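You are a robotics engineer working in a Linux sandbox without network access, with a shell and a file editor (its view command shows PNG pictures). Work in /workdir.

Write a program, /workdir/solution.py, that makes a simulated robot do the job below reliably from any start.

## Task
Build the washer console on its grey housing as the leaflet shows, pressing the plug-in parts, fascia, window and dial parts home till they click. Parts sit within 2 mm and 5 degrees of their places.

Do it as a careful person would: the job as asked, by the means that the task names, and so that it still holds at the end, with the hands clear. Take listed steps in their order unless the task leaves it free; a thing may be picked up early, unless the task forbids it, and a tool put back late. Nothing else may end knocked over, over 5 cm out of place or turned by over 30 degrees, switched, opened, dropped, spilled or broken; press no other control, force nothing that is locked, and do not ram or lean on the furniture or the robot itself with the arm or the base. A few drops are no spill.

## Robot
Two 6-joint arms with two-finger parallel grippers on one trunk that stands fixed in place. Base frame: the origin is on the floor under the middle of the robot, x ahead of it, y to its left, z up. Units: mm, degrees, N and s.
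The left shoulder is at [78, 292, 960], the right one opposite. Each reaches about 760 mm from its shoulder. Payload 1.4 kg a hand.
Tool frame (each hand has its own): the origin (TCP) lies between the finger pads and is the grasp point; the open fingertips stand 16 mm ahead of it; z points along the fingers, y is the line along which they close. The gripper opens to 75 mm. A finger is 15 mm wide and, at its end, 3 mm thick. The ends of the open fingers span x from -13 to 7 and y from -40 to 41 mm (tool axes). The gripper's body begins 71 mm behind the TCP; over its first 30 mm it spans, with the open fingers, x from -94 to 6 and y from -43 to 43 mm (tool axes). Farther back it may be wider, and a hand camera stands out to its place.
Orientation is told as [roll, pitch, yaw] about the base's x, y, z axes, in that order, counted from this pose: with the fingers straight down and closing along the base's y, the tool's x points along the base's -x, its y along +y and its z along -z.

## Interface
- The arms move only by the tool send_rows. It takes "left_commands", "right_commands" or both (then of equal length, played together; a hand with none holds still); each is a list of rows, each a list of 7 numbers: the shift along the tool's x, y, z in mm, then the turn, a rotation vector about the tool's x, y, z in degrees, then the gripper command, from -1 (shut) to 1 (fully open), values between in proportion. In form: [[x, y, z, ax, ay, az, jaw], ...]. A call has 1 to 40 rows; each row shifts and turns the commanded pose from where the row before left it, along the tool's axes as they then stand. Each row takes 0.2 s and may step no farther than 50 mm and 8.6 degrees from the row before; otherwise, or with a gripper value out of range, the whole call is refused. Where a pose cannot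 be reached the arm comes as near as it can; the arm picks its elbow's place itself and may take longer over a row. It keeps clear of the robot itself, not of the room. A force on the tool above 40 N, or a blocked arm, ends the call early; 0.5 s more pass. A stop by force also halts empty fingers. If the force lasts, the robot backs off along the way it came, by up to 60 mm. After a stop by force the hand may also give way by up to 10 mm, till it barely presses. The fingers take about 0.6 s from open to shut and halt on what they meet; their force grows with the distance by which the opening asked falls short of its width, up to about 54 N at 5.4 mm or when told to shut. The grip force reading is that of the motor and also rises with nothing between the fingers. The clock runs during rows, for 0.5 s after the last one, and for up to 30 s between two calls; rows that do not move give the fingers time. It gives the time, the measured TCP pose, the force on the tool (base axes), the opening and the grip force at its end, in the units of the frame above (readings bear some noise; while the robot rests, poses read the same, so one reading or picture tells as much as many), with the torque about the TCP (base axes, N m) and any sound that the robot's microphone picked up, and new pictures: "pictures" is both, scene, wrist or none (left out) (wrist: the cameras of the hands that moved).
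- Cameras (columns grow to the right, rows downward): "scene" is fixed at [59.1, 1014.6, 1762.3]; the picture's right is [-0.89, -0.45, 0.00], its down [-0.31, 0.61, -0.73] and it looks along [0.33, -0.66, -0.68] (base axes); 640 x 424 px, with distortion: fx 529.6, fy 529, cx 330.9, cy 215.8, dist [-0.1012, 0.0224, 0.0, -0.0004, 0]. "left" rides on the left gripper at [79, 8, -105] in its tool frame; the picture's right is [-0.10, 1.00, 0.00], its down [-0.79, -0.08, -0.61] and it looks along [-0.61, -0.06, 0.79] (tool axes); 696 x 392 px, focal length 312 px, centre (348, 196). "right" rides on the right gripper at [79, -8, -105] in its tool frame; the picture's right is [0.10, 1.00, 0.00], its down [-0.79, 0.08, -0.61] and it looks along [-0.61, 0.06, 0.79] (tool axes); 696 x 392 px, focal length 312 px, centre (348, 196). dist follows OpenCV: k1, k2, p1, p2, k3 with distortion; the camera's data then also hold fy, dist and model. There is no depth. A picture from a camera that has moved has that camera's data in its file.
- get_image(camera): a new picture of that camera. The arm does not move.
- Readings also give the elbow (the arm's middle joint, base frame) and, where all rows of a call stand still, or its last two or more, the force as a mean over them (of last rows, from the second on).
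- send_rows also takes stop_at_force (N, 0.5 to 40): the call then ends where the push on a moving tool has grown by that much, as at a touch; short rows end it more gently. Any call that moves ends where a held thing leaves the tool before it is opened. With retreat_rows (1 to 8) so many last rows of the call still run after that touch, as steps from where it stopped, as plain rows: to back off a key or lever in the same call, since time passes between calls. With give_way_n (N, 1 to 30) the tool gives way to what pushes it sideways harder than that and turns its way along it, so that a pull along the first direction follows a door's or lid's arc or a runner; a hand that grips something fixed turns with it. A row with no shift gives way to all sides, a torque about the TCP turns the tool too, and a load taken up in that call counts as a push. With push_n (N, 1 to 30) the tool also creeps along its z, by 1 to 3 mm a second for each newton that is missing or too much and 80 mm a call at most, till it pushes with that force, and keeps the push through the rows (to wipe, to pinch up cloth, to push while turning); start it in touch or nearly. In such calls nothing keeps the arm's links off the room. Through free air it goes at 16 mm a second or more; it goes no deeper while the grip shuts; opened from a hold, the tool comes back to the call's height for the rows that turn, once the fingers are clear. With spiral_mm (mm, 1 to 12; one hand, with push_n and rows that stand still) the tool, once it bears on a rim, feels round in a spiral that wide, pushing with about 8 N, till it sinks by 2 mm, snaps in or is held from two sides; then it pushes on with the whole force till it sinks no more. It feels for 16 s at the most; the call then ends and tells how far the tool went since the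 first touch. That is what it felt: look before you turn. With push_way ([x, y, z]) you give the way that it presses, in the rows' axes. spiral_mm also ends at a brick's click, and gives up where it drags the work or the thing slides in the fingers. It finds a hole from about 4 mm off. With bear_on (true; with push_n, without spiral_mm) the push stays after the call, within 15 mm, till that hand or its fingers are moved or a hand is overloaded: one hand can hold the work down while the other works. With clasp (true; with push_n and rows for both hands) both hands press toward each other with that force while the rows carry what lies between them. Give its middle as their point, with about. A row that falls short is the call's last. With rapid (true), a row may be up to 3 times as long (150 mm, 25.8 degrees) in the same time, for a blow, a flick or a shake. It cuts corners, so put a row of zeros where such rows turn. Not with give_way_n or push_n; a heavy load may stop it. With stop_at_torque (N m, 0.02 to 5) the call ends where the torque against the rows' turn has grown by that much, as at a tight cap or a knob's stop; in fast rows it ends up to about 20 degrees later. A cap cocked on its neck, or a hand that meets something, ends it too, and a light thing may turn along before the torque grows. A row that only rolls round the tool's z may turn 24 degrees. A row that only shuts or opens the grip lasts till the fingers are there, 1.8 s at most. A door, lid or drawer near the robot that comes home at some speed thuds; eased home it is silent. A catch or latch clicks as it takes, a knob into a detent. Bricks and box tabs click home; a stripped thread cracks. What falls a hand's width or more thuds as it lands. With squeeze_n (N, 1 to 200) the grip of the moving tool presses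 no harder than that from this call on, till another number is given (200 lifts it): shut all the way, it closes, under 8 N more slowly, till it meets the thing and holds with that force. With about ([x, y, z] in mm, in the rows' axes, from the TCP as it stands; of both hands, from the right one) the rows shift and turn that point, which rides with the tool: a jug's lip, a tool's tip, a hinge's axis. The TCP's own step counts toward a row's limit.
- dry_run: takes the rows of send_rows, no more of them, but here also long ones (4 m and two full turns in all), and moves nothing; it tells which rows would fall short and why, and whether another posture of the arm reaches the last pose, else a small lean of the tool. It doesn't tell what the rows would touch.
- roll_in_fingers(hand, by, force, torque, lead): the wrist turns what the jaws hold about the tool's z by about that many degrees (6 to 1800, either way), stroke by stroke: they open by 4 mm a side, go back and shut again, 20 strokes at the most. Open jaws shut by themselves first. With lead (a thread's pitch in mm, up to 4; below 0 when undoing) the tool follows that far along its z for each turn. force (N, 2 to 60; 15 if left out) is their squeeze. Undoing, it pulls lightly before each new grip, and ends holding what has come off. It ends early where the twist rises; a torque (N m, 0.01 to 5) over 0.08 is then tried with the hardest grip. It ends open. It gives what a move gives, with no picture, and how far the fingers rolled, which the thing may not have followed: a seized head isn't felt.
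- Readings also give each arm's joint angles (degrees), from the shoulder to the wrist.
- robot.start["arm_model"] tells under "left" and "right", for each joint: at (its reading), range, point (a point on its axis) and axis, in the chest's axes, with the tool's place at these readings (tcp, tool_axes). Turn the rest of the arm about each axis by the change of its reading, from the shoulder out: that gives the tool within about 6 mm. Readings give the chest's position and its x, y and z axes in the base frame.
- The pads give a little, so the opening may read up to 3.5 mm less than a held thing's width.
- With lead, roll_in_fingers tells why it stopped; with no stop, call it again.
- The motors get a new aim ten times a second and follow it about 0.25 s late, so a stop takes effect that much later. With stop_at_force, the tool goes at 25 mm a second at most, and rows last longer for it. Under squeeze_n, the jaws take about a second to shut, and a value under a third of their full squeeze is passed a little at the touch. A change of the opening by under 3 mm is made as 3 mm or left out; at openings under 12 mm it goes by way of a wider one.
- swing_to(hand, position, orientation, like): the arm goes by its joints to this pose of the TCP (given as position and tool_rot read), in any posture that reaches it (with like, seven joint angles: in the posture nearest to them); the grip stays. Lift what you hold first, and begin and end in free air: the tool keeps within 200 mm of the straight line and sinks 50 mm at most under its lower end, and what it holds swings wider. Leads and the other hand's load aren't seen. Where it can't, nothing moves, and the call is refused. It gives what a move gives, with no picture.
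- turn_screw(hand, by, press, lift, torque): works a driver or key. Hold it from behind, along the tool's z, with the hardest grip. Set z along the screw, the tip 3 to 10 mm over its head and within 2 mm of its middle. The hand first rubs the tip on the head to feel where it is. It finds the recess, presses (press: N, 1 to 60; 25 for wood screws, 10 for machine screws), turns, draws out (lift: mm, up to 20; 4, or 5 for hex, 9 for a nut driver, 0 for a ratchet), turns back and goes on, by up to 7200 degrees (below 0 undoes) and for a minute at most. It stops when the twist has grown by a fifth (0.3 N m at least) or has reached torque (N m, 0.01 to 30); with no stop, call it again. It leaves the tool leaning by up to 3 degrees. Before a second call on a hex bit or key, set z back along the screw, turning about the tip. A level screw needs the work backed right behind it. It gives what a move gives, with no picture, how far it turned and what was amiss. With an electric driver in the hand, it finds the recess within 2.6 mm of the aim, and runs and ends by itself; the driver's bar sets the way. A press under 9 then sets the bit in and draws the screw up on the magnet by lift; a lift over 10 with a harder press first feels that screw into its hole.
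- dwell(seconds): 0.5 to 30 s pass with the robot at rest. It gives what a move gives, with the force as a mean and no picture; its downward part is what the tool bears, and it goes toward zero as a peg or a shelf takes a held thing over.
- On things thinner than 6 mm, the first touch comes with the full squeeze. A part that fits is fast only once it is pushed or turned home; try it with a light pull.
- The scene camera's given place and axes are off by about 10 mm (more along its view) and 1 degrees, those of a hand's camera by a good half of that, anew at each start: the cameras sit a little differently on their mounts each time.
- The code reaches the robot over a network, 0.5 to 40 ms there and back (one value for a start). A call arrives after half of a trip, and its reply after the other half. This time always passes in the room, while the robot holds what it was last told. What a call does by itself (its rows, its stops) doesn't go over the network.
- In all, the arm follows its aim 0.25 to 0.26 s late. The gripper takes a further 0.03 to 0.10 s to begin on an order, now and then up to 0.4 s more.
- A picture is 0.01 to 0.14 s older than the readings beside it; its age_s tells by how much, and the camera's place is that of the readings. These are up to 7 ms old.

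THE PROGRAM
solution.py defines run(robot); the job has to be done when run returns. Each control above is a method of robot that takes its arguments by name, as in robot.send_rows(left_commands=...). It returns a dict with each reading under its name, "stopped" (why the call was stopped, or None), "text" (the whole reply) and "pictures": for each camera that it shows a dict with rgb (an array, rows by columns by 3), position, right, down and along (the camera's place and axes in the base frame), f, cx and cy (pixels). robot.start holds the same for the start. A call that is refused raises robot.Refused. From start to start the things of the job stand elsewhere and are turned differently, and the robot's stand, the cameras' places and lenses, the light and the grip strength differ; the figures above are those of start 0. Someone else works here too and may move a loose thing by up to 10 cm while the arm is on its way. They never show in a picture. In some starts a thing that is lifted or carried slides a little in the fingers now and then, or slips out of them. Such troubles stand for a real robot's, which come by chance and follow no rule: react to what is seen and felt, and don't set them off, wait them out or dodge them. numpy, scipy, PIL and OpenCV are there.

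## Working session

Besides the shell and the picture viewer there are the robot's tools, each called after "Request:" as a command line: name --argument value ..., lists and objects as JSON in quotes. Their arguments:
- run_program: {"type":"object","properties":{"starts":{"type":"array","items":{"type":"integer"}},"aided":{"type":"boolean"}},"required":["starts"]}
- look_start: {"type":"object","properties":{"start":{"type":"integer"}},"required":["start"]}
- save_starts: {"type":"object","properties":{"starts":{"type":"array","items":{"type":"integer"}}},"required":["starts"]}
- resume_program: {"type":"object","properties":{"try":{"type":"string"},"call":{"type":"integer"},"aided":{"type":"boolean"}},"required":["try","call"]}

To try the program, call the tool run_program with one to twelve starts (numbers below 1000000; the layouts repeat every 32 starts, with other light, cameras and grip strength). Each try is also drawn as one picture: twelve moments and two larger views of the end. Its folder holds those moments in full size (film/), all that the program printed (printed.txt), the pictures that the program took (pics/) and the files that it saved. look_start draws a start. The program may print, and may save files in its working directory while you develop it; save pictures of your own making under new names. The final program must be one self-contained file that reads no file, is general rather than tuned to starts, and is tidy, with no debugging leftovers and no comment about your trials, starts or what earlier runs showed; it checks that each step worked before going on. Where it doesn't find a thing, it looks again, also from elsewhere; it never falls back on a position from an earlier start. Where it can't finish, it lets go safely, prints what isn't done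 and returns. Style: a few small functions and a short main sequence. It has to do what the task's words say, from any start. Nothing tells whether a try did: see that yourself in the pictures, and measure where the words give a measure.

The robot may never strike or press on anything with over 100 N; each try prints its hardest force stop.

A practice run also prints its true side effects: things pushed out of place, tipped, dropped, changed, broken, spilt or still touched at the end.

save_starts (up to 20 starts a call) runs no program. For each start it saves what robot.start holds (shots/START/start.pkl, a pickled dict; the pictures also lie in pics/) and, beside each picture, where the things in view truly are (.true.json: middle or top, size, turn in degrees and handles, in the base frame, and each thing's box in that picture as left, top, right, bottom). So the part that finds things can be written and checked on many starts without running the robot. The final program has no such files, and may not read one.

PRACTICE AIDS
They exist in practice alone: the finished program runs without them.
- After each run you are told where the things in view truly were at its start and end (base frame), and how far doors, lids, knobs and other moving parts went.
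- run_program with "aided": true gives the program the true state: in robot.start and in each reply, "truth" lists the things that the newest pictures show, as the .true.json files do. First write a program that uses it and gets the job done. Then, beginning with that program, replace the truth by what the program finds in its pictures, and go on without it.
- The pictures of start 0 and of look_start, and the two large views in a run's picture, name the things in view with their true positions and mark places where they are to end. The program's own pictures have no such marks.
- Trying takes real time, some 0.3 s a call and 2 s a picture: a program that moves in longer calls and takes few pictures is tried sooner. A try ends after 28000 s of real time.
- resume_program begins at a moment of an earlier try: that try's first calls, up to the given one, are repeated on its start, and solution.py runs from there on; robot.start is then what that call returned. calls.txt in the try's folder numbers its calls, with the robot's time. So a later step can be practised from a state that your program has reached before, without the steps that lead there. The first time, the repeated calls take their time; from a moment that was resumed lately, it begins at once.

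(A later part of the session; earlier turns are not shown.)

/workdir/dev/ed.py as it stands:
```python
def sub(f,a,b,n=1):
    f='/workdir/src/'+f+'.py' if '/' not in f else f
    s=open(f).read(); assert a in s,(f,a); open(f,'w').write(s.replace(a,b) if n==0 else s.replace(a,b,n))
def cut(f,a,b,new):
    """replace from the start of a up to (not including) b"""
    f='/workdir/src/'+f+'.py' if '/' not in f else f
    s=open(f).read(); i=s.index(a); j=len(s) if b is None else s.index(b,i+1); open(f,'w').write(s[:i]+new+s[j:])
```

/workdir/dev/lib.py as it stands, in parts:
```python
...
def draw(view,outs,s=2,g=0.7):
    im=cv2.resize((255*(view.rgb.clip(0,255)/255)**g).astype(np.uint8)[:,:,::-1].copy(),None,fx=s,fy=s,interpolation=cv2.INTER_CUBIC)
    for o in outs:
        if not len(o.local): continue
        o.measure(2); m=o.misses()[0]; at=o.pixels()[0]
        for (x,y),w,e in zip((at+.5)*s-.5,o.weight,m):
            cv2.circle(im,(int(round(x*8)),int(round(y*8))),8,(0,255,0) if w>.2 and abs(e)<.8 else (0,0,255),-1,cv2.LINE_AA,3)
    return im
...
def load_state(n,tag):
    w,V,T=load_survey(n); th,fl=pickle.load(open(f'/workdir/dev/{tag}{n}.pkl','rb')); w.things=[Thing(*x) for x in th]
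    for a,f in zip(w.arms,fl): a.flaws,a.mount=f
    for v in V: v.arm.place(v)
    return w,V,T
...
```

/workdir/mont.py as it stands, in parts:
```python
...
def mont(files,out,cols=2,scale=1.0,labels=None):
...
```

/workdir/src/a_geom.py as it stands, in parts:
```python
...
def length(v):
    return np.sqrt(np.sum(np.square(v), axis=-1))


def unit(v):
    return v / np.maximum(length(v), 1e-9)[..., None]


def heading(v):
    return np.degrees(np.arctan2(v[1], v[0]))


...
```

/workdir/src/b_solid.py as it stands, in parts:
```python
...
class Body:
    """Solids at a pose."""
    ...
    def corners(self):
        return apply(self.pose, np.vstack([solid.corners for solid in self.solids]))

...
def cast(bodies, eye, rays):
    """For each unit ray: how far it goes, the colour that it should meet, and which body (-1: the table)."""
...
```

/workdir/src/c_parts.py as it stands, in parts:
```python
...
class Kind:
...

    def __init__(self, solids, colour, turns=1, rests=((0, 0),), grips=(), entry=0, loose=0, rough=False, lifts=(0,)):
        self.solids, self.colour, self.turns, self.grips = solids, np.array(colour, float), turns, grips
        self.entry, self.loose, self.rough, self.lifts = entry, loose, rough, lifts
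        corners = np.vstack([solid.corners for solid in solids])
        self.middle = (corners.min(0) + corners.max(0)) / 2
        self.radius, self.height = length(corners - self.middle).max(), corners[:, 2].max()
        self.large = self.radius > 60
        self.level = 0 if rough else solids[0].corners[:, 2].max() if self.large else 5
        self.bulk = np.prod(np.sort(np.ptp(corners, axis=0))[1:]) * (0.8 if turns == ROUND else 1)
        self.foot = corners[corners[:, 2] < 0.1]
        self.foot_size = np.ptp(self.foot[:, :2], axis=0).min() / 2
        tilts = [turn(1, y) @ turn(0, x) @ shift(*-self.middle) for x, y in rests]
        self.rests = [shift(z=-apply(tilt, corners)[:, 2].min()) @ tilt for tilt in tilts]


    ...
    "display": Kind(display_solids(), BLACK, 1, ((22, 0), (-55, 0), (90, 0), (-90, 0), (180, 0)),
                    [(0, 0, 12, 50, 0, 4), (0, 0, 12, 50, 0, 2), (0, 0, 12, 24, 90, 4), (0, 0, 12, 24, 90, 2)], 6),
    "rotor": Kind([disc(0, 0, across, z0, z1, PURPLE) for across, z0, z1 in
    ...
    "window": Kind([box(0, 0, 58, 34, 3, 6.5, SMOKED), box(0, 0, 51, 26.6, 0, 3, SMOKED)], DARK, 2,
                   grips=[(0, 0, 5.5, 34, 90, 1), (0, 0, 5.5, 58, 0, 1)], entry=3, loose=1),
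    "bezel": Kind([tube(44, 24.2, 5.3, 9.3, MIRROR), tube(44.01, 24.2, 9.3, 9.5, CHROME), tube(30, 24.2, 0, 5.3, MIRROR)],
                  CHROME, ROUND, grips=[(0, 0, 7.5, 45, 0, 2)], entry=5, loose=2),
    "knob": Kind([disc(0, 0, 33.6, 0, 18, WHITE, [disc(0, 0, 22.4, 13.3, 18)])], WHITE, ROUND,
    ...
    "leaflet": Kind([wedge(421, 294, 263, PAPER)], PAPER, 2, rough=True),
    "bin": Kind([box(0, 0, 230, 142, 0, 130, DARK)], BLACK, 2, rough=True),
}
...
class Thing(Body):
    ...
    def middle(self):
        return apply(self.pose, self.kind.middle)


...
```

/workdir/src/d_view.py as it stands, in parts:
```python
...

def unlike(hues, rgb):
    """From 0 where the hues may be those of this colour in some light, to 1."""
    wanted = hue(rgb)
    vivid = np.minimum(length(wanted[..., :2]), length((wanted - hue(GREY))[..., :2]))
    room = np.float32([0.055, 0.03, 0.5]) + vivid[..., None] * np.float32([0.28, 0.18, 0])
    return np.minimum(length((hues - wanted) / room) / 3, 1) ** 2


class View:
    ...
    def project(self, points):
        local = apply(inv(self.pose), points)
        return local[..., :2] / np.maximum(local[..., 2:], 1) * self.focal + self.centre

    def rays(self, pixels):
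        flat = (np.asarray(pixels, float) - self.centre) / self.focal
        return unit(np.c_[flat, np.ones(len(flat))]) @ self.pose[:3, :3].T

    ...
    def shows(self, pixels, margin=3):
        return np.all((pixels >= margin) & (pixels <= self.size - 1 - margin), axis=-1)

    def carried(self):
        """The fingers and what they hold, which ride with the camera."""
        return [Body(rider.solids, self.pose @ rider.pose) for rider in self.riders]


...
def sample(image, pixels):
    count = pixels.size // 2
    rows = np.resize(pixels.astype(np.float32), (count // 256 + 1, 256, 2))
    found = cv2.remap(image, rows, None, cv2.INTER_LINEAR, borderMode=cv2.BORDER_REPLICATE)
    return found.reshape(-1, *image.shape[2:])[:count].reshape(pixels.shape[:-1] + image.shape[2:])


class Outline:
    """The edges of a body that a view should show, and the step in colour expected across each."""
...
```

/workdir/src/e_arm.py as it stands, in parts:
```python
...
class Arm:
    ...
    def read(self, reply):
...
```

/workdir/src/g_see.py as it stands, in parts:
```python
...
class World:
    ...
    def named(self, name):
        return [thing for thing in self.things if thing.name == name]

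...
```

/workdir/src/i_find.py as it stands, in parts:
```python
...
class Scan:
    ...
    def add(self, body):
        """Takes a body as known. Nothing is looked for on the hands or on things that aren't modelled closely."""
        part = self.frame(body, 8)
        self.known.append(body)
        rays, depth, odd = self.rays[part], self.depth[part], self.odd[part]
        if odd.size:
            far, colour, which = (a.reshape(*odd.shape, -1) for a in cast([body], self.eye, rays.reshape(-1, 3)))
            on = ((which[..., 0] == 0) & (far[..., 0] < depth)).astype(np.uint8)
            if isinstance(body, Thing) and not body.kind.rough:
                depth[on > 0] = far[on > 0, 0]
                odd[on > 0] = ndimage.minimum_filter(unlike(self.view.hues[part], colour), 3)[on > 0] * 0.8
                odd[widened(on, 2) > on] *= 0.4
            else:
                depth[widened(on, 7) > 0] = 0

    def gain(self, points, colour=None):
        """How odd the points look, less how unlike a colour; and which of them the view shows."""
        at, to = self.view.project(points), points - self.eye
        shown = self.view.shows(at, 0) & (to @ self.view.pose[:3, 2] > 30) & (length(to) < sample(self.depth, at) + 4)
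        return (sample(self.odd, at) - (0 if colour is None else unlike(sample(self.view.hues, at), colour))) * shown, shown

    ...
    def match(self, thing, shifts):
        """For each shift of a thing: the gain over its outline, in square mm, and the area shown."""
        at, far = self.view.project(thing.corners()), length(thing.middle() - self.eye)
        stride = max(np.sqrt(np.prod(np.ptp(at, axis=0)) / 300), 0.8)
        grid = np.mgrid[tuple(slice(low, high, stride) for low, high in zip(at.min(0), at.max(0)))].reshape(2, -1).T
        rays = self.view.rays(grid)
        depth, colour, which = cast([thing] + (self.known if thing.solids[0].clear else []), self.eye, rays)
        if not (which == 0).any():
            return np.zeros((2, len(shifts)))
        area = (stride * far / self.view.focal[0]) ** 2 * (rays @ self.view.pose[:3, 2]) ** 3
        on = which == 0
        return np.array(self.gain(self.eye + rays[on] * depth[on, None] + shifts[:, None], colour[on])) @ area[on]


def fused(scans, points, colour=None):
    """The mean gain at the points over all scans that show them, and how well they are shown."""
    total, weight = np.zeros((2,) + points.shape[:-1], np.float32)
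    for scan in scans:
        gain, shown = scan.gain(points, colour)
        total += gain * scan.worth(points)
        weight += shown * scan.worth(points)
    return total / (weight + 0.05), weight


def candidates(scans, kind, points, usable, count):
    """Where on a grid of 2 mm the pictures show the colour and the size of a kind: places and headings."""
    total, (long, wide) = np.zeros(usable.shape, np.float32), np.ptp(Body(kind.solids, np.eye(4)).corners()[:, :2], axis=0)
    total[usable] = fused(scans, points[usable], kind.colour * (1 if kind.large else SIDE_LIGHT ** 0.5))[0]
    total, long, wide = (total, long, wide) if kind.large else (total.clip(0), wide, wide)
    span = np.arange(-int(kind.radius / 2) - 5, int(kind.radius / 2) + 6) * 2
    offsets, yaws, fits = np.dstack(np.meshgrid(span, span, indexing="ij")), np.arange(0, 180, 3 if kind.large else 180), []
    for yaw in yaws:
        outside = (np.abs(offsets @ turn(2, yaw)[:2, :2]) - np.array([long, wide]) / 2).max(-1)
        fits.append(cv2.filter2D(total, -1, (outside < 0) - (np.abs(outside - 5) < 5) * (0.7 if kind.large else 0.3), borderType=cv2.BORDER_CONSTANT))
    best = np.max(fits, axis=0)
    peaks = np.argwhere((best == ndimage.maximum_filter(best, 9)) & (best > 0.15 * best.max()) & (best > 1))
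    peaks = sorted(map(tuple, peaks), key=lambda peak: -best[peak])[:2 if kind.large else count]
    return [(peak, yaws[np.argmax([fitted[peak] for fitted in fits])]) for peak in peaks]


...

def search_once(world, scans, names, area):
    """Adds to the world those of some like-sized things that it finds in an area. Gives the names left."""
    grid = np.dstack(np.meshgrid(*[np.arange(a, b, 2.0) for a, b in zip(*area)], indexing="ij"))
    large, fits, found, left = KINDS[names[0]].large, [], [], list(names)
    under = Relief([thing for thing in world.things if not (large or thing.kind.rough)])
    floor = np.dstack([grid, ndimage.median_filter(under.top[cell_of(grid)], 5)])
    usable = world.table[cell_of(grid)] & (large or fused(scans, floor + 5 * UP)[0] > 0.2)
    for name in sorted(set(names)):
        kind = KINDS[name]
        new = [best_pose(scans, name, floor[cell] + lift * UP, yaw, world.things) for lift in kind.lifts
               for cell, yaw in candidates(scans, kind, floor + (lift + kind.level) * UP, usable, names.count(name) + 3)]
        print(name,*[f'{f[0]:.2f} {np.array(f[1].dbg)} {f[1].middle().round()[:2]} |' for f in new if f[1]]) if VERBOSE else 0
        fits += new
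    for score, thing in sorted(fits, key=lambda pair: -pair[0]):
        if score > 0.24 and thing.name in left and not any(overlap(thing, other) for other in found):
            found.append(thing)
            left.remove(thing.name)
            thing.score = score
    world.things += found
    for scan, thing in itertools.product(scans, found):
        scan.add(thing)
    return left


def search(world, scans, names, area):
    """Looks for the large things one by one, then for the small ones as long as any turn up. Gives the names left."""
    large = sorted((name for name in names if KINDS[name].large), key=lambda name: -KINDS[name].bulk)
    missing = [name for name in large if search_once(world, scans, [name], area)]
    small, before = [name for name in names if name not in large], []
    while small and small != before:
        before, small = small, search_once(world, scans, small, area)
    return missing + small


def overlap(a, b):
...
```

```bash
cd /workdir; cat exp/b.py exp/cur.py solution.py dev/harness.py dev/lib.py dev/ed.py /tmp/t.py /tmp/u.py dev/pr.sh dev/crop.py mont.py
```

```text
def lower(w,arm,goal,h0,h1,size=.5):
    n=int(h0-h1)+3; arm.shake([raised(goal(),h)@inv(arm.in_hand) for h in np.r_[np.linspace(h0,h1,n-3),h1,h1,h1]],[size]*(n-3)+[size*.7,size*.4,0])
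def bring(w,name,host,place):
    part=min([t for t in w.named(name) if not t.host],key=lambda t:length(t.middle()[:2])); host=w.named(host)[0]; goal0=lambda: host.pose@shift(*place)
    while True:
        m=next_move(w,part,goal0()); arm=m.arm; print('MOVE',name,arm.side,m.width,m.final,'leans',lean(m.pick@m.grasp).round(),lean(m.put@m.grasp).round(),m.put[:3,3])
        take(w,part,m); print('in hand',untwist(arm.in_hand@m.grasp),'w',arm.width)
        if m.final: break
        set_down(w,arm,m.put); print('stood',rel(part,m.put)); checkpoint(w,'stood')
    spin=inv(raised(goal0(),part.kind.loose))@m.put; goal=lambda: goal0()@spin
    carry(w,arm,raised(goal(),part.kind.entry+20))
    t=time.time(); W=watch_pose(w,w.other(arm),arm,goal()); print('watch',None if W is None else ((W@arm.mount())[:3,3]-goal()[:3,3],lean(W)),round(time.time()-t,1))
    travel(w,w.other(arm),W); observe(w,w.arms); print('in hand',untwist(arm.in_hand@m.grasp))
    arm.settle(raised(goal(),part.kind.entry+4)@inv(arm.in_hand)); observe(w,w.arms); print('hover',rel(part,goal()),'in hand',untwist(arm.in_hand@m.grasp)); checkpoint(w,'hover '+name)
    return part,host,arm,goal

def step(w,name,host,place,pr):
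        part,host,arm,goal=bring(w,name,host,place); c=arm.clicks
        lower(w,arm,goal,part.kind.entry+4,part.kind.loose-2); observe(w,w.arms); print('   =>',rel(part,goal())); truth(arm,name); checkpoint(w,'in')
        if pr:
            T=goal()@inv(arm.in_hand)
            print('PRESS',arm.press(T,goal()[:3,3])); observe(w,w.arms); print('   =>',rel(part,goal())); truth(arm,name)
        part.host=host; let_go(w,arm,5); part.pose=goal(); o=observe(w,w.arms); print('   =>',rel(part,goal()),'support',support(o,part)); truth(arm,name); checkpoint(w,'done '+name)
SURVEY=[(0,200,900,0,-20),(0,280,950,-30,0),(20,440,900,-90,-20),(-20,440,900,-60,0),(-35,330,860,0,40),(-20,440,1000,30,20),(0,360,950,30,0),(0,360,950,90,-20),(-20,360,950,90,-20)]
def run(robot):
    w=World(Spy(robot)); L=[]
    for arm in w.arms[::-1]: 
        travel(w,arm,park_pose(arm))
    for arm in w.arms:
        arm.jaw=-0.8
        for way,out,z,yaw,le in SURVEY:
            travel(w,arm,shift(60,300*arm.sign)@turn(2,way*arm.sign)@hand_pose((out,0,z),yaw*arm.sign,le))
            r=arm.robot.get_image(camera=arm.side)
            L.append(dict(side=arm.side,pic=r['pictures'][arm.side],q=arm.q,play=arm.play,width=arm.width,truth=r.get('truth'),other=w.other(arm).q))
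        travel(w,arm,park_pose(arm))
    pickle.dump((dict(robot.start),L),open('log.pkl','wb'))
exec(open('/workdir/dev/harness.py').read())
exec(open('/workdir/exp/cur.py').read())
# dev only: logging, overlays, checkpoints
exec(open('/workdir/dev/lib.py').read())
class Spy:
    def __init__(s,robot,n=0): s.r=robot; s.n=n; s.start=robot.start; s.Refused=robot.Refused; s.truth=None
    def __getattr__(s,k):
        f=getattr(s.r,k)
        def g(**kw):
            s.n+=1; r=f(**kw)
            if k=='get_image': s.truth=r.get('truth'); s.pic=r['pictures'][kw['camera']]
            if k!='dry_run':
                extra={a:b for a,b in r.items() if not a.startswith(('left','right','chest')) and a not in('text','clock','pictures','truth','arm_model','stops so far') and not a.startswith('stopped in') and b}
                if extra: print('   #',s.n,k,extra)
            return r
        return g
SHOT=[0]
def save_overlay(outs,tag=''):
    os.makedirs('my',exist_ok=True)
    for v in dict.fromkeys(o.view for o in outs):
        SHOT[0]+=1; cv2.imwrite(f'my/{SHOT[0]:03d}{tag}.jpg',draw(v,[o for o in outs if o.view is v]),[1,88])
_observe=observe
def observe(world,arms,*a,**k):
    t=time.process_time(); outs=_observe(world,arms,*a,**k); t=time.process_time()-t
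    save_overlay(outs,'_%d'%arms[0].robot.n)
    print('  obs',SHOT[0],'call',arms[0].robot.n,*[f'{x.side[0]} drift {untwist(inv(x.tool_at(x.q,x.play))@x.tool())}' for x in arms],f'{t:.1f}s')
    return outs
def checkpoint(world,tag):
    st=dict(n=world.arms[0].robot.n,bare=np.packbits(world.bare),things=[(t.name,t.pose,world.things.index(t.host) if t.host else None) for t in world.things],
      arms=[{k:(world.things.index(v) if k=='held' and v else v) for k,v in a.__dict__.items() if k not in('robot','reply')} for a in world.arms])
    pickle.dump(st,open(f'cp_{st["n"]}.pkl','wb')); print('CHECKPOINT',tag,st['n'])
def restore(robot,path):
    st=pickle.load(open(path,'rb')); spy=Spy(robot,st['n']); w=World.__new__(World)
    w.things=[Thing(n,p) for n,p,h in st['things']]; w.bare=np.unpackbits(st['bare'])[:CELLS.prod()].reshape(CELLS).astype(bool)
    for t,(n,p,h) in zip(w.things,st['things']): t.host=None if h is None else w.things[h]
    w.arms=[]
    for d in st['arms']:
        a=Arm.__new__(Arm); a.__dict__.update(d); a.robot=spy; a.held=None if d['held'] is None else w.things[d['held']]; w.arms.append(a)
    return w
def world1(robot):
    w=World(Spy(robot)); w.things=things1(); w.bare[170+200:640+200,1000-560:1000+560]=True
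    FL=pickle.load(open('/workdir/dev/fl1.pkl','rb'))
    for a in w.arms: a.flaws=np.array(FL[a.side],float)
    return w
def say(a,tag,T=None):
    t=a.tool(); print(tag,a.robot.n,t[:3,3] if T is None else (t-T)[:3,3],'' if T is None else untwist(t@inv(T))[3:],'F',a.force,'w',a.width)
def rel(part,goal):
    return untwist(inv(goal)@part.pose)
def truth(a,name): print('   truth',[(t['name'],t['centre'],t['yaw'],t['tilt'],t['foot_top_z']) for t in a.robot.truth or [] if name in t['name']])
_ease=Arm.ease
def ease(self,pose,*a,**k):
    _ease(self,pose,*a,**k); say(self,'    ease',pose)
Arm.ease=ease
_grip=Arm.grip
def grip(self,*a,**k):
    T=self.tool(); _grip(self,*a,**k); say(self,'    grip',T)
Arm.grip=grip
_pressing=Arm.pressing
def pressing(self,pose,point,force):
    say(self,f'    press {force}',pose); return _pressing(self,pose,point,force)
Arm.pressing=pressing
import glob,pickle,sys,os,time
for f in sorted(glob.glob('/workdir/src/[a-z]_*.py')): exec(compile(open(f).read(),f,'exec'))
sys.path.insert(0,'/workdir'); from mont import mont
np.set_printoptions(precision=2,suppress=True,linewidth=170)
def things1():
    N=['board','housing','fascia','key frame','red key','blue key','grey key','grey key','grey key','green key','light ring','buzzer','relay','relay','capacitor','display','rotor','knob','bezel','cap','window','plug tray','dial tray']
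    T=[Thing(n,p) for n,p in zip(N,pickle.load(open('/workdir/dev/ob1.pkl','rb'))+pickle.load(open('/workdir/dev/ob2.pkl','rb')))]
    T[15].pose=shift(502,404,740)@turn(2,-46)@KINDS['display'].rests[0]
    T[16].pose=raised(T[16].pose,740-T[16].corners()[:,2].min())
    return T+[Thing('leaflet',shift(690,30,740)@turn(2,-90)),Thing('bin',shift(740,470,740)@turn(2,-90))]
def draw(view,outs,s=2,g=0.7):
    im=cv2.resize((255*(view.rgb.clip(0,255)/255)**g).astype(np.uint8)[:,:,::-1].copy(),None,fx=s,fy=s,interpolation=cv2.INTER_CUBIC)
    for o in outs:
        if not len(o.local): continue
        o.measure(2); m=o.misses()[0]; at=o.pixels()[0]
        for (x,y),w,e in zip((at+.5)*s-.5,o.weight,m):
            cv2.circle(im,(int(round(x*8)),int(round(y*8))),8,(0,255,0) if w>.2 and abs(e)<.8 else (0,0,255),-1,cv2.LINE_AA,3)
    return im
class Fake:
    def __init__(s,n): s.start=pickle.load(open(f'/workdir/shots/{n}/start.pkl','rb'))
NAMES={'console housing':'housing','circuit board':'board','console fascia':'fascia','film capacitor':'capacitor','time display':'display','selector rotor':'rotor','display window':'window','dial bezel':'bezel','programme grip':'knob','centre cap':'cap','trim holder':'dial tray','parts holder':'plug tray'}
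def truths(st,L):
    out={}
    for l in [st]+L:
        for t in l.get('truth') or []: out[t['name'],tuple(t['centre'])]=dict(t,kind=NAMES.get(t['name'],t['name'].replace(' push','')))
    return list(out.values())
LOGS={int(f.split('start')[1].split('/')[0]):f for f in sorted(glob.glob('/workdir/runs/03[12]*/log.pkl'))}
def load_survey(n):
    st,L=pickle.load(open(LOGS[n],'rb')); w=World(type('R',(),dict(start=st))); V=[]; first={}
    for l in [dict(side=a.side,pic=st['pictures'][a.side],q=a.q,play=0,width=a.width) for a in w.arms]+L:
        v=View(l['pic']); v.arm=w.arms[l['side']=='right']; v.q,v.play,v.width=l['q'],l['play'],l['width']; v.arm.place(v); V.append(v)
    return w,V,truths(st,L)
def ortho(V,z=745,s=1.,box=(150,-620,900,620)):
    x0,y0,x1,y1=box; P=np.stack(np.meshgrid(np.arange(y1,y0,-1/s),np.arange(x1,x0,-1/s))[::-1]+(0,) if 0 else [*np.meshgrid(np.arange(y1,y0,-1/s),np.arange(x1,x0,-1/s))[::-1]],-1); P=np.dstack([P,np.full(P.shape[:2],z)])
    acc=np.zeros(P.shape); W=np.zeros(P.shape[:2])+1e-9
    for v in V:
        px=np.stack(np.meshgrid(np.arange(0,696,4),np.arange(0,392,4)),-1); hid=cast(v.carried(),v.pose[:3,3],v.rays(px.reshape(-1,2)))[2].reshape(px.shape[:2])>=0
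        hid=cv2.dilate(hid.astype(np.float32),np.ones((7,7))); p=v.project(P); d=P-v.pose[:3,3]
        w=v.shows(p)*(d@v.pose[:3,2]>30)*(1-sample(hid,p/4))*(np.abs(d[...,2])/length(d)**2*300)**4; acc+=w[...,None]*sample(v.rgb,p); W+=w
    return np.ascontiguousarray((acc/W[...,None]).clip(0,255).astype(np.uint8)[:,:,::-1])
VERBOSE=0
def check(w,T):
    out=[];E=[]
    for t in T:
        c=[x for x in w.things if x.name==t['kind']]
        if not c: out.append(f"MISSING {t['kind']}"); continue
        x=min(c,key=lambda x:length(x.middle()-t['centre'])); e=x.middle()-t['centre']; E.append(e)
    E=np.array(E); med=np.median(E,0)
    for t in T:
        c=[x for x in w.things if x.name==t['kind']]
        if not c: continue
        x=min(c,key=lambda x:length(x.middle()-t['centre'])); e=x.middle()-t['centre']; tilt=angle(x.pose[:3,2],UP)
        dy=wrap(heading(x.pose[:3,0])-t['yaw']); dy=0 if x.kind.turns>2 else wrap(dy*x.kind.turns)/x.kind.turns
        if length(e-med)>3.5 or abs(tilt-t['tilt'])>6 or (abs(dy)>5 and abs(x.pose[2,0])<.5): out.append(f"{t['kind']} {e} tilt {tilt:.0f}/{t['tilt']} yaw {dy:.0f}")
    print('  median',med,'sd',np.median(np.abs(E-med),0)*1.48,*out,sep=' | ')
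def load_state(n,tag):
    w,V,T=load_survey(n); th,fl=pickle.load(open(f'/workdir/dev/{tag}{n}.pkl','rb')); w.things=[Thing(*x) for x in th]
    for a,f in zip(w.arms,fl): a.flaws,a.mount=f
    for v in V: v.arm.place(v)
    return w,V,T
def save_state(w,n,tag): pickle.dump(([(x.name,x.pose) for x in w.things],[(a.flaws,a.mount) for a in w.arms]),open(f'/workdir/dev/{tag}{n}.pkl','wb'))
def errs(w,T):
    return ' '.join(f"{t['kind']} {(x.middle()-t['centre']).round(1)} {wrap(2*(heading(x.pose[:3,0])-t['yaw']))/2:.1f}" for t in T for x in w.named(t['kind']) if x.kind.radius>60)
def against(w,n):
    G=[Thing(*x) for x in pickle.load(open(f'/workdir/dev/gt{n}.pkl','rb'))[0]]; out=[]
    for g in G:
        c=w.named(g.name)
        if not c: out.append('MISSING '+g.name); continue
        x=min(c,key=lambda x:length(x.middle()-g.middle())); e=x.middle()-g.middle(); a=angle(x.pose[:3,2],g.pose[:3,2]); b=angle(x.pose[:3,0],g.pose[:3,0]); b=0 if g.kind.turns>2 else min(b,180-b) if g.kind.turns==2 else b
        if length(e)>3+30*g.kind.rough or a>8 or b>8: out.append(f'{g.name} {e} {a:.0f} {b:.0f}')
    print('  ',*out,'| low:',[(x.name,round(float(x.score),2)) for x in w.things if x.score<.38],sep=' ; ')
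def sub(f,a,b,n=1):
    f='/workdir/src/'+f+'.py' if '/' not in f else f
    s=open(f).read(); assert a in s,(f,a); open(f,'w').write(s.replace(a,b) if n==0 else s.replace(a,b,n))
def cut(f,a,b,new):
    """replace from the start of a up to (not including) b"""
    f='/workdir/src/'+f+'.py' if '/' not in f else f
    s=open(f).read(); i=s.index(a); j=len(s) if b is None else s.index(b,i+1); open(f,'w').write(s[:i]+new+s[j:])
exec(open('/workdir/dev/lib.py').read())
VERBOSE=len(sys.argv)==2
for n in map(int,sys.argv[1:]):
    w,V,T=load_survey(n); t=[time.time()]
    for a in w.arms: find_mount(a,[v for v in V if v.arm is a])
    align(w.arms,V); S=[Scan(v,[]) for v in V]; map_table(w,S); t.append(time.time())
    names=[s[0] for s in STEPS]+['housing','plug tray','dial tray','board rest','leaflet','bin']; area=((170,-720),(1060,720))
    left=search(w,S,[x for x in names if KINDS[x].large],area); t.append(time.time())
    adjust(w,V); t.append(time.time()); save_state(w,n,'big')
    map_table(w,[Scan(v,[]) for v in V]); S=[Scan(v,w.things) for v in V]
    left+=search(w,S,[x for x in names if not KINDS[x].large],area); t.append(time.time())
    adjust(w,V); t.append(time.time()); print(n,left,np.diff(t)); against(w,n); save_state(w,n,'th')
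    im=ortho(V,box=(150,-660,1000,660))
    for x in w.things:
        c=x.corners(); p=cv2.convexHull(np.c_[660-c[:,1],1000-c[:,0]].astype(np.int32)); cv2.polylines(im,[p],True,(0,255,255),1); cv2.putText(im,x.name,tuple(int(k) for k in p.max(0)[0]),0,.5,(255,255,255),1)
    cv2.imwrite(f'v/o{n}.png',im)
exec(open('/workdir/dev/lib.py').read())
VERBOSE=1
n=int(sys.argv[1]); w,V,T=load_state(n,'th'); map_table(w,[Scan(v,[]) for v in V]); names=sys.argv[2].split(',')
w.things=[x for x in w.things if x.name not in names]; S=[Scan(v,w.things) for v in V]
G=[Thing(*x) for x in pickle.load(open(f'/workdir/dev/gt{n}.pkl','rb'))[0]]; print([(g.name,g.middle().round()) for g in G if g.name in names])
area=((170,-720),(1060,720))
grid = np.dstack(np.meshgrid(*[np.arange(a, b, 2.0) for a, b in zip(*area)], indexing="ij"))
floor = np.dstack([grid, ndimage.median_filter(Relief([t for t in w.things if not t.kind.rough]).top[cell_of(grid)], 5)])
ims=[(fused(S,floor+5*UP,c)[0].clip(0,1)*255*w.table[cell_of(grid)]).astype(np.uint8)[::-1,::-1] for c in (None,KINDS[names[0]].colour)]
cv2.imwrite(f'v/u{n}.png',np.hstack(ims))
print(search(w,S,names,area))
#!/bin/bash
d=$(ls -d /workdir/runs/* | tail -1); [ -n "$1" ] && d=$(ls -d /workdir/runs/$1*); echo $d; grep -v -E "${2:-  obs}" $d/printed.txt
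import sys,glob,cv2; sys.path.insert(0,'/workdir'); from mont import mont
run=glob.glob(f'/workdir/runs/{sys.argv[1]}*')[0]; cols=int(sys.argv[2]); W=int(sys.argv[3]); S=float(sys.argv[4]); ims=[];labs=[]
for n in sys.argv[5:]:
    f=glob.glob(f'{run}/my/{int(n):03d}*')[0]; im=cv2.imread(f); h=min(W*3//4,780); y0=max(0,min(784-h,320-h//2)); ims.append(im[y0:y0+h,max(0,696-W//2):696+W//2]); labs.append(f.split('/')[-1])
mont(ims,'/workdir/v/a.png',cols,S,labs)
import sys,cv2,numpy as np
def mont(files,out,cols=2,scale=1.0,labels=None):
    ims=[cv2.imread(f) if isinstance(f,str) else f for f in files]
    ims=[cv2.resize(i,None,fx=scale,fy=scale,interpolation=cv2.INTER_CUBIC if scale>1 else cv2.INTER_AREA) for i in ims]
    h=max(i.shape[0] for i in ims); w=max(i.shape[1] for i in ims)
    rows=(len(ims)+cols-1)//cols
    M=np.zeros((rows*h,cols*w,3),np.uint8)
    for k,i in enumerate(ims):
        i=i.copy()
        lab=labels[k] if labels else (files[k][-28:] if isinstance(files[k],str) else str(k))
        cv2.putText(i,lab,(3,12),cv2.FONT_HERSHEY_SIMPLEX,0.4,(0,255,255),1)
        M[k//cols*h:k//cols*h+i.shape[0],k%cols*w:k%cols*w+i.shape[1]]=i
    cv2.imwrite(out,M)
if __name__=='__main__':
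    mont(sys.argv[4:],sys.argv[1],int(sys.argv[2]),float(sys.argv[3]))
```

View /workdir/start0/pics/000_scene.png

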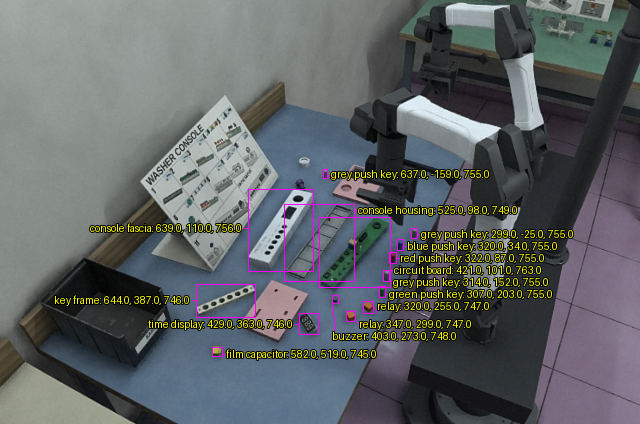

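```bash
cd /workdir; export OMP_NUM_THREADS=1 OPENBLAS_NUM_THREADS=1; (python3 /tmp/u.py 7 display > /tmp/a.txt 2>&1 & python3 /tmp/u.py 18 bezel,display,window > /tmp/b.txt 2>&1; wait); cat /tmp/a.txt /tmp/b.txt; ls runs; ls dev
```

```text
[('display', array([652., 354., 746.]))]
display 0.04 [0.38 0.08] [736. 520.] | 0.06 [0.49 0.1 ] [950. 523.] | 0.03 [0.44 0.05] [736. 545.] | 0.03 [0.44 0.05] [736. 545.] |
['display']
[('bezel', array([ 319., -488.,  745.])), ('display', array([535.,  58., 745.])), ('window', array([ 492., -420.,  753.]))]
bezel 0.03 [0.03 0.17] [540.  61.] | 0.02 [0.02 0.17] [542.  60.] | 0.03 [0.03 0.17] [541.  60.] | 0.03 [0.03 0.17] [540.  61.] |
display 0.04 [0.39 0.08] [897. 318.] | 0.00 [-0.07  0.1 ] [ 491. -412.] | 0.00 [-0.04  0.09] [ 491. -418.] | 0.05 [0.34 0.09] [879. 319.] |
window 0.08 [0.34 0.14] [893. 317.] | 0.18 [0.18 0.43] [ 492. -418.] | 0.19 [0.17 0.45] [ 492. -418.] | 0.18 [0.17 0.45] [ 492. -418.] |
['bezel', 'display', 'window']
002_start1
004_start1
005_start1
006_start1
007_start1
008_start1
009_start1
010_start1
011_start1
012_start1
013_start1
014_start1
015_start1
016_start1
017_start1
018_start1
019_start1
020_start1
021_start1
022_start1
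023_start1
024_start1
025_start1
026_start1
027_start1
028_start1
029_start1
030_start0
030_start12
030_start17
030_start18
030_start2
030_start21
030_start25
030_start3
030_start31
030_start5
030_start7
030_start8
031_start3
032_start0
032_start12
032_start18
032_start31
032_start5
032_start7
032_start8
armfit.py
back.py
bfit.py
bfit2.py
big0.pkl
big12.pkl
big18.pkl
big3.pkl
big31.pkl
big5.pkl
big7.pkl
big8.pkl
cal1.py
cams0.pkl
cams12.pkl
cams18.pkl
cams3.pkl
cams31.pkl
cams5.pkl
cams7.pkl
cams8.pkl
colours.py
crop.py
crops.py
ed.py
ffit.py
fl1.pkl
gt0.pkl
gt12.pkl
gt18.pkl
gt3.pkl
gt31.pkl
gt5.pkl
gt7.pkl
gt8.pkl
harness.py
lib.py
ob1.pkl
ob2.pkl
ortho.py
par.pkl
pm.py
poses0.pkl
poses1.pkl
pr.sh
shape.py
show.py
small.py
small2.py
src0
th0.pkl
th12.pkl
th18.pkl
th3.pkl
th31.pkl
th5.pkl
th7.pkl
th8.pkl
```

View /workdir/v/u7.png

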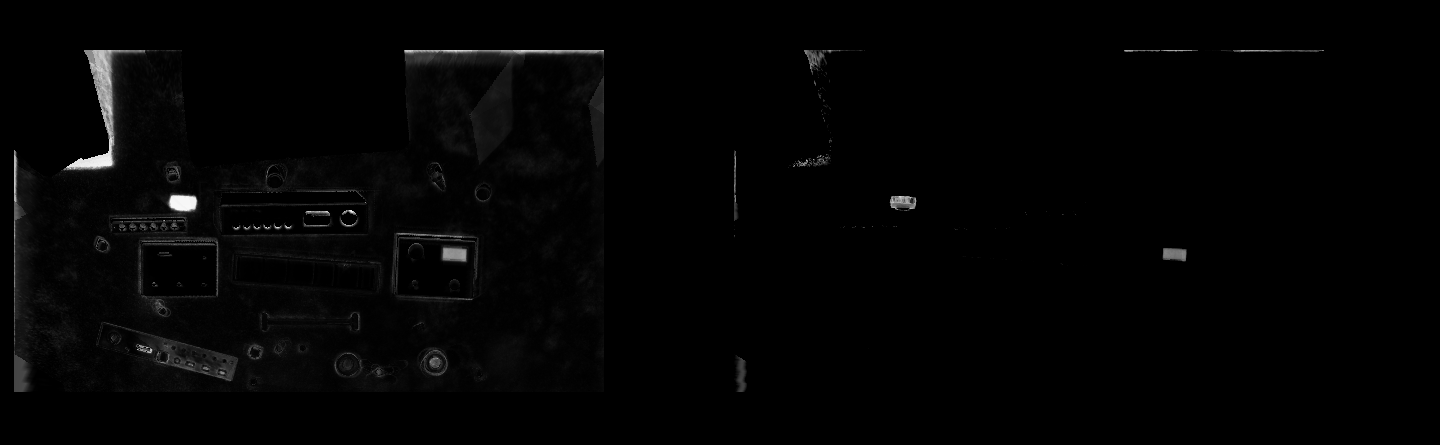

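View /workdir/v/o7.png

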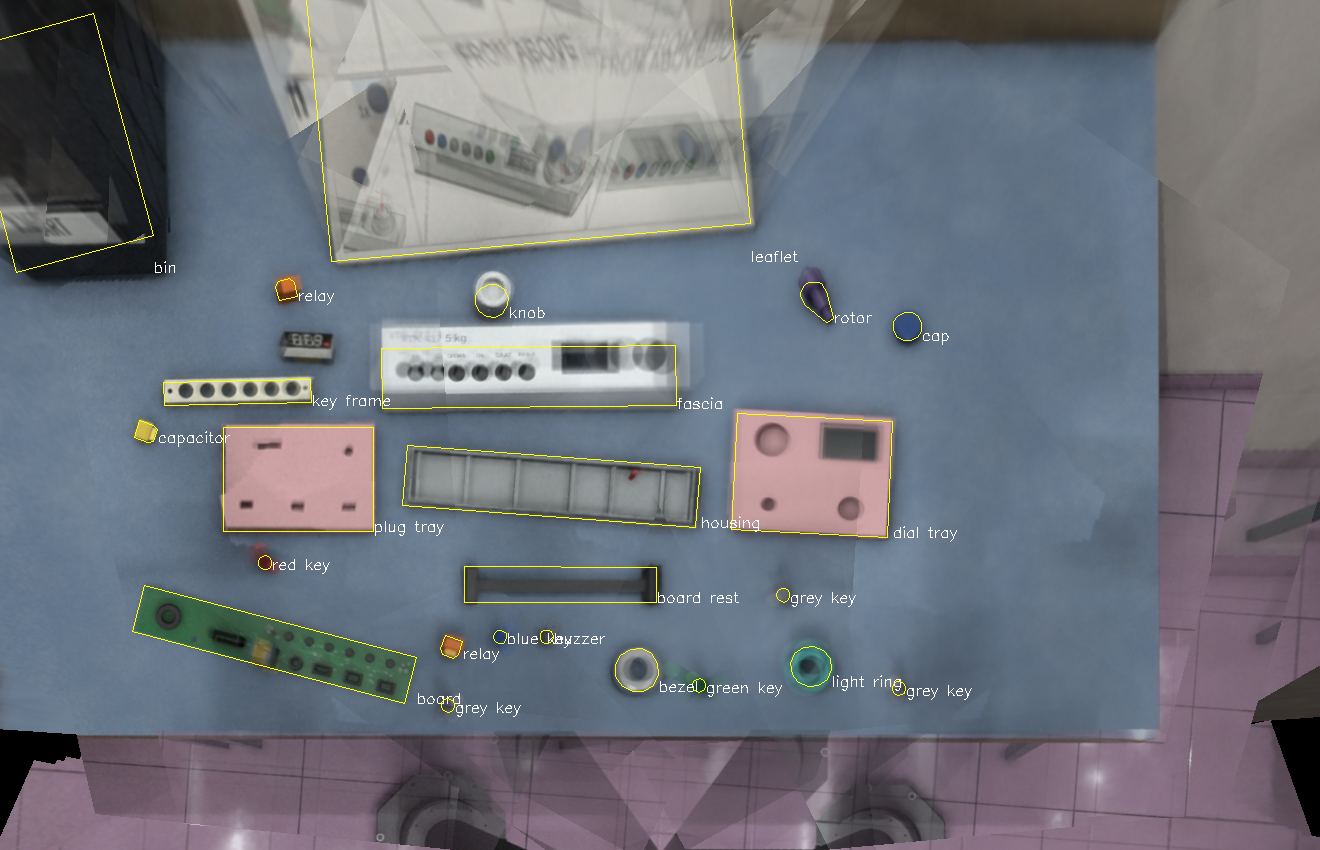

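```bash
cd /workdir; export OMP_NUM_THREADS=1 OPENBLAS_NUM_THREADS=1; cat > /tmp/c.py <<'E'
exec(open('/workdir/dev/lib.py').read())
for n in (0,3,5,7,8,12,18,31):
    w,V,T=load_state(n,'gt')
    for name in ('bin','window','bezel','leaflet'):
        t=w.named(name)[0]; H=[];C=[]
        for v in V:
            px=np.stack(np.meshgrid(np.arange(4,692,2),np.arange(4,388,2)),-1).reshape(-1,2)
            d,c,wh=cast([t]+v.carried()+[x for x in w.things if x is not t and x.kind.large],v.pose[:3,3],v.rays(px))
            on=(wh==0)&(d<600)
            H.append(sample(v.hues,px[on])-hue(c[on])) if on.any() else 0
        H=np.vstack(H); print(n,name,len(H),np.percentile(H,[20,50,80],axis=0).T.round(2).tolist(), (t.middle().round(),round(heading(t.pose[:3,0]))) if name in('bin','leaflet') else '')
E
python3 /tmp/c.py
```

```text
0 bin 3462 [[-0.14, -0.04, 0.05], [-0.03, -0.01, 0.0], [-0.08, 0.18, 0.48]] (array([850., 595., 805.]), 3)
0 window 3256 [[-0.1, -0.07, -0.05], [-0.03, 0.01, 0.02], [-0.12, 0.01, 0.23]] 
0 bezel 2187 [[-0.05, 0.01, 0.06], [-0.01, 0.0, 0.01], [-0.3, -0.16, 0.2]] 
0 leaflet 56205 [[0.01, 0.02, 0.04], [-0.02, -0.01, -0.01], [-0.08, 0.14, 0.23]] (array([899., 124., 872.]), 96)
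3 bin 20633 [[-0.17, -0.11, -0.0], [-0.03, -0.02, -0.0], [-0.44, 0.09, 0.54]] (array([803., 376., 805.]), 2)
3 window 2443 [[-0.09, -0.05, -0.02], [-0.04, -0.01, 0.01], [-0.28, -0.19, 0.02]] 
3 bezel 804 [[-0.04, -0.0, 0.02], [-0.01, -0.0, 0.01], [-0.38, -0.24, -0.06]] 
3 leaflet 85048 [[0.01, 0.02, 0.04], [-0.02, -0.02, -0.01], [-0.14, 0.13, 0.23]] (array([ 870., -120.,  872.]), 87)
5 bin 7935 [[-0.14, -0.09, 0.06], [-0.02, -0.01, -0.0], [-0.16, 0.05, 0.6]] (array([889., 481., 805.]), 3)
5 window 1715 [[-0.1, -0.05, -0.04], [-0.04, -0.0, 0.02], [-0.22, -0.15, 0.07]] 
5 bezel 1316 [[-0.03, -0.0, 0.03], [-0.01, -0.0, 0.01], [-0.33, -0.25, 0.28]] 
5 leaflet 36858 [[0.01, 0.02, 0.03], [-0.02, -0.01, -0.01], [-0.08, 0.14, 0.23]] (array([938.,  62., 871.]), 93)
7 bin 2752 [[-0.11, 0.0, 0.06], [-0.04, -0.01, 0.01], [-0.11, 0.06, 0.24]] (array([845., 596., 805.]), 3)
7 window 3453 [[-0.1, -0.06, -0.04], [-0.03, 0.0, 0.02], [-0.16, -0.03, 0.16]] 
7 bezel 3394 [[-0.03, 0.01, 0.04], [-0.01, -0.0, 0.0], [-0.35, -0.26, -0.06]] 
7 leaflet 50752 [[0.01, 0.02, 0.04], [-0.02, -0.01, -0.01], [-0.09, 0.12, 0.2]] (array([912., 134., 872.]), 95)
8 bin 22966 [[-0.15, -0.09, 0.03], [-0.03, -0.01, 0.0], [-0.12, 0.19, 0.59]] (array([748., 526., 805.]), 3)
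8 window 2050 [[-0.09, -0.06, -0.04], [-0.03, 0.0, 0.02], [-0.14, 0.02, 0.19]] 
8 bezel 1586 [[-0.02, 0.01, 0.04], [-0.01, -0.0, 0.0], [-0.38, -0.21, 0.13]] 
8 leaflet 123326 [[0.02, 0.03, 0.04], [-0.02, -0.02, -0.01], [-0.1, 0.14, 0.23]] (array([807., -42., 872.]), 88)
12 bin 17181 [[-0.15, -0.08, 0.04], [-0.03, -0.01, 0.0], [-0.15, 0.18, 0.56]] (array([797., 523., 805.]), 3)
12 window 1938 [[-0.1, -0.07, -0.04], [-0.03, 0.0, 0.03], [-0.1, 0.04, 0.31]] 
12 bezel 674 [[-0.01, 0.0, 0.04], [-0.01, -0.0, 0.01], [-0.23, -0.17, -0.02]] 
12 leaflet 102518 [[0.02, 0.03, 0.04], [-0.02, -0.02, -0.01], [-0.09, 0.15, 0.25]] (array([846.,   6., 872.]), 93)
18 bin 22714 [[-0.14, -0.09, 0.02], [-0.02, -0.01, 0.0], [-0.54, 0.08, 0.53]] (array([798., 374., 805.]), 3)
18 window 1659 [[-0.09, -0.05, -0.02], [-0.04, -0.01, 0.01], [-0.29, -0.16, 0.05]] 
18 bezel 1702 [[-0.05, -0.03, 0.02], [-0.01, 0.0, 0.01], [-0.28, -0.13, 0.22]] 
18 leaflet 89093 [[0.01, 0.02, 0.03], [-0.02, -0.02, -0.01], [-0.14, 0.12, 0.22]] (array([ 850., -119.,  871.]), 91)
31 bin 21410 [[-0.16, -0.09, 0.01], [-0.02, -0.01, -0.0], [-0.49, 0.1, 0.53]] (array([795., 371., 805.]), 3)
31 window 2137 [[-0.08, -0.04, -0.02], [-0.04, 0.0, 0.01], [-0.26, -0.17, 0.08]] 
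31 bezel 1695 [[-0.01, 0.02, 0.03], [-0.01, -0.01, 0.0], [-0.4, -0.16, 0.26]] 
31 leaflet 78984 [[0.02, 0.03, 0.04], [-0.02, -0.02, -0.01], [-0.18, 0.09, 0.21]] (array([ 845., -198.,  872.]), 90)
```

```bash
cd /workdir; export OMP_NUM_THREADS=1 OPENBLAS_NUM_THREADS=1; cat > /tmp/e.py <<'E'
exec(open('/workdir/dev/ed.py').read())
sub('d_view','def unlike(hues, rgb):','def unlike(hues, rgb, vague=1):')
sub('d_view','/ room) / 3, 1) ** 2','/ room) / (3 * vague), 1) ** 2')
sub('c_parts','rough=False, lifts=(0,)):','rough=False, lifts=(0,), vague=1):')
sub('c_parts','self.entry, self.loose, self.rough, self.lifts = entry, loose, rough, lifts','self.entry, self.loose, self.rough, self.lifts, self.vague = entry, loose, rough, lifts, vague')
sub('c_parts','(0, 0, 12, 24, 90, 2)], 6),','(0, 0, 12, 24, 90, 2)], 6, vague=1.5),')
sub('c_parts','entry=3, loose=1),','entry=3, loose=1, vague=2),')
sub('c_parts','entry=5, loose=2),','entry=5, loose=2, vague=1.3),')
sub('c_parts','BLACK, 2, rough=True),','BLACK, 2, rough=True, vague=2.2),')
sub('i_find','def gain(self, points, colour=None):','def gain(self, points, colour=None, vague=1):')
sub('i_find','unlike(sample(self.view.hues, at), colour)))','unlike(sample(self.view.hues, at), colour, vague)))')
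sub('i_find','shifts[:, None], colour[on]))','shifts[:, None], colour[on], thing.kind.vague))')
sub('i_find','def fused(scans, points, colour=None):','def fused(scans, points, *colour):')
sub('i_find','scan.gain(points, colour)','scan.gain(points, *colour)')
sub('i_find','unlike(self.view.hues[part], colour), 3)','unlike(self.view.hues[part], colour, body.kind.vague), 3)')
cut('i_find','def candidates','    total, long, wide = (total','''def candidates(scans, kind, points, usable, count, by_colour):
    """Where on a grid of 2 mm the pictures show the colour and the size of a kind: places and headings."""
    total, (long, wide) = np.zeros(usable.shape, np.float32), np.ptp(Body(kind.solids, np.eye(4)).corners()[:, :2], axis=0)
    colour = kind.colour * (1 if kind.large else SIDE_LIGHT ** 0.5) if by_colour else None
    total[usable] = fused(scans, points[usable], colour, kind.vague)[0]
''')
sub('i_find',"""        fits.append(cv2.filter2D(total, -1, (outside < 0) - (np.abs(outside - 5) < 5) * (0.7 if kind.large else 0.3), borderType=cv2.BORDER_CONSTANT))""",
"""        inside, around = outside < 0, np.abs(outside - 5) < 5
        weight = 0.7 if kind.large else 0.3 if by_colour else inside.sum() / around.sum()
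        fits.append(cv2.filter2D(total, -1, inside - weight * around, borderType=cv2.BORDER_CONSTANT))""")
sub('i_find','def search_once(world, scans, names, area):','def search_once(world, scans, names, area, by_colour=True):')
sub('i_find','names.count(name) + 3)]','names.count(name) + 3, by_colour)]')
sub('i_find','''    while small and small != before:
        before, small = small, search_once(world, scans, small, area)
''','''    while small and small != before:
        before, small = small, search_once(world, scans, small, area)
        if small == before:
            small = search_once(world, scans, small, area, by_colour=False)
''')
E
python3 /tmp/e.py; (python3 /tmp/t.py 3 7 12 18 > /tmp/a.txt 2>&1 & python3 /tmp/t.py 0 5 8 31 > /tmp/b.txt 2>&1; wait); cat /tmp/a.txt /tmp/b.txt
```

```text
3 [] [ 4.48 27.53  4.93 32.77  7.48]
   ; | low: ; [('board rest', 0.26), ('rotor', 0.35), ('cap', 0.29), ('bezel', 0.37), ('window', 0.27)]
7 ['window'] [ 4.43 28.26  4.35 42.19  7.2 ]
   ; MISSING window ; | low: ; []
12 ['display'] [ 3.89 28.41  4.38 55.23  6.83]
   ; MISSING display ; | low: ; [('window', 0.25)]
18 ['board rest'] [ 4.42 24.    4.2  32.41  6.88]
   ; | low: ; [('rotor', 0.35), ('window', 0.25), ('buzzer', 0.31)]
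0 ['board rest', 'window'] [ 4.84 26.62  4.19 37.83  6.67]
   ; MISSING window ; | low: ; []
5 ['board rest'] [ 4.72 27.02  4.5  32.75  7.04]
   ; | low: ; [('fascia', 0.26), ('board', 0.33), ('buzzer', 0.38), ('cap', 0.36), ('window', 0.26)]
8 ['board rest', 'window'] [ 4.25 27.82  4.71 37.01  6.89]
   ; bin [-2.86 36.55 -0.02] 0 3 ; MISSING window ; | low: ; [('board', 0.37), ('rotor', 0.34)]
31 ['board rest'] [ 4.42 26.93  3.86 37.4   7.06]
   ; | low: ; [('fascia', 0.37), ('board', 0.35), ('grey key', 0.38), ('display', 0.36), ('window', 0.24)]
```

```bash
cd /workdir; export OMP_NUM_THREADS=1 OPENBLAS_NUM_THREADS=1; (python3 /tmp/u.py 12 display > /tmp/a.txt 2>&1 & python3 /tmp/u.py 7 window > /tmp/b.txt 2>&1; wait); cat /tmp/a.txt /tmp/b.txt
cat > /tmp/c.py <<'E'
exec(open('/workdir/dev/lib.py').read())
ims=[]
for n,name in ((12,'display'),(7,'window'),(0,'window'),(8,'window')):
    w,V,T=load_state(n,'gt'); t=w.named(name)[0]
    vs=sorted([v for v in V if v.shows(v.project(t.middle()),30) and cast(v.carried(),v.pose[:3,3],unit(t.middle()-v.pose[:3,3])[None])[2][0]<0],key=lambda v:length(t.middle()-v.pose[:3,3]))[:4]
    for v in vs:
        im=draw(v,[Outline(v,t,[x for x in w.things if x is not t])],s=4); c=(v.project(t.middle())*4).astype(int); im=cv2.copyMakeBorder(im,200,200,200,200,0); ims.append(im[c[1]+50:c[1]+350,c[0]+10:c[0]+390])
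mont(ims,'v/a.png',4,1)
E
python3 /tmp/c.py
```

```text
[('display', array([354., 400., 746.]))]
display 0.19 [0.68 0.23] [356. 396.] | 0.21 [0.68 0.25] [348. 399.] | 0.15 [0.46 0.27] [288. 639.] |
display 0.21 [0.68 0.25] [348. 399.] | 0.18 [0.57 0.23] [361. 400.] | 0.19 [0.48 0.32] [287. 641.] | 0.02 [0.07 0.07] [559. -26.] |
['display']
[('window', array([ 554., -191.,  753.]))]
window 0.20 [0.31 0.35] [ 553. -190.] | 0.19 [0.31 0.35] [ 553. -190.] | 0.21 [0.32 0.38] [ 553. -190.] | 0.22 [0.32 0.39] [ 553. -190.] |
window 0.21 [0.32 0.38] [ 553. -190.] | 0.22 [0.32 0.39] [ 553. -190.] | 0.20 [0.31 0.35] [ 553. -190.] | 0.02 [0.16 0.06] [ 951. -117.] |
['window']
```

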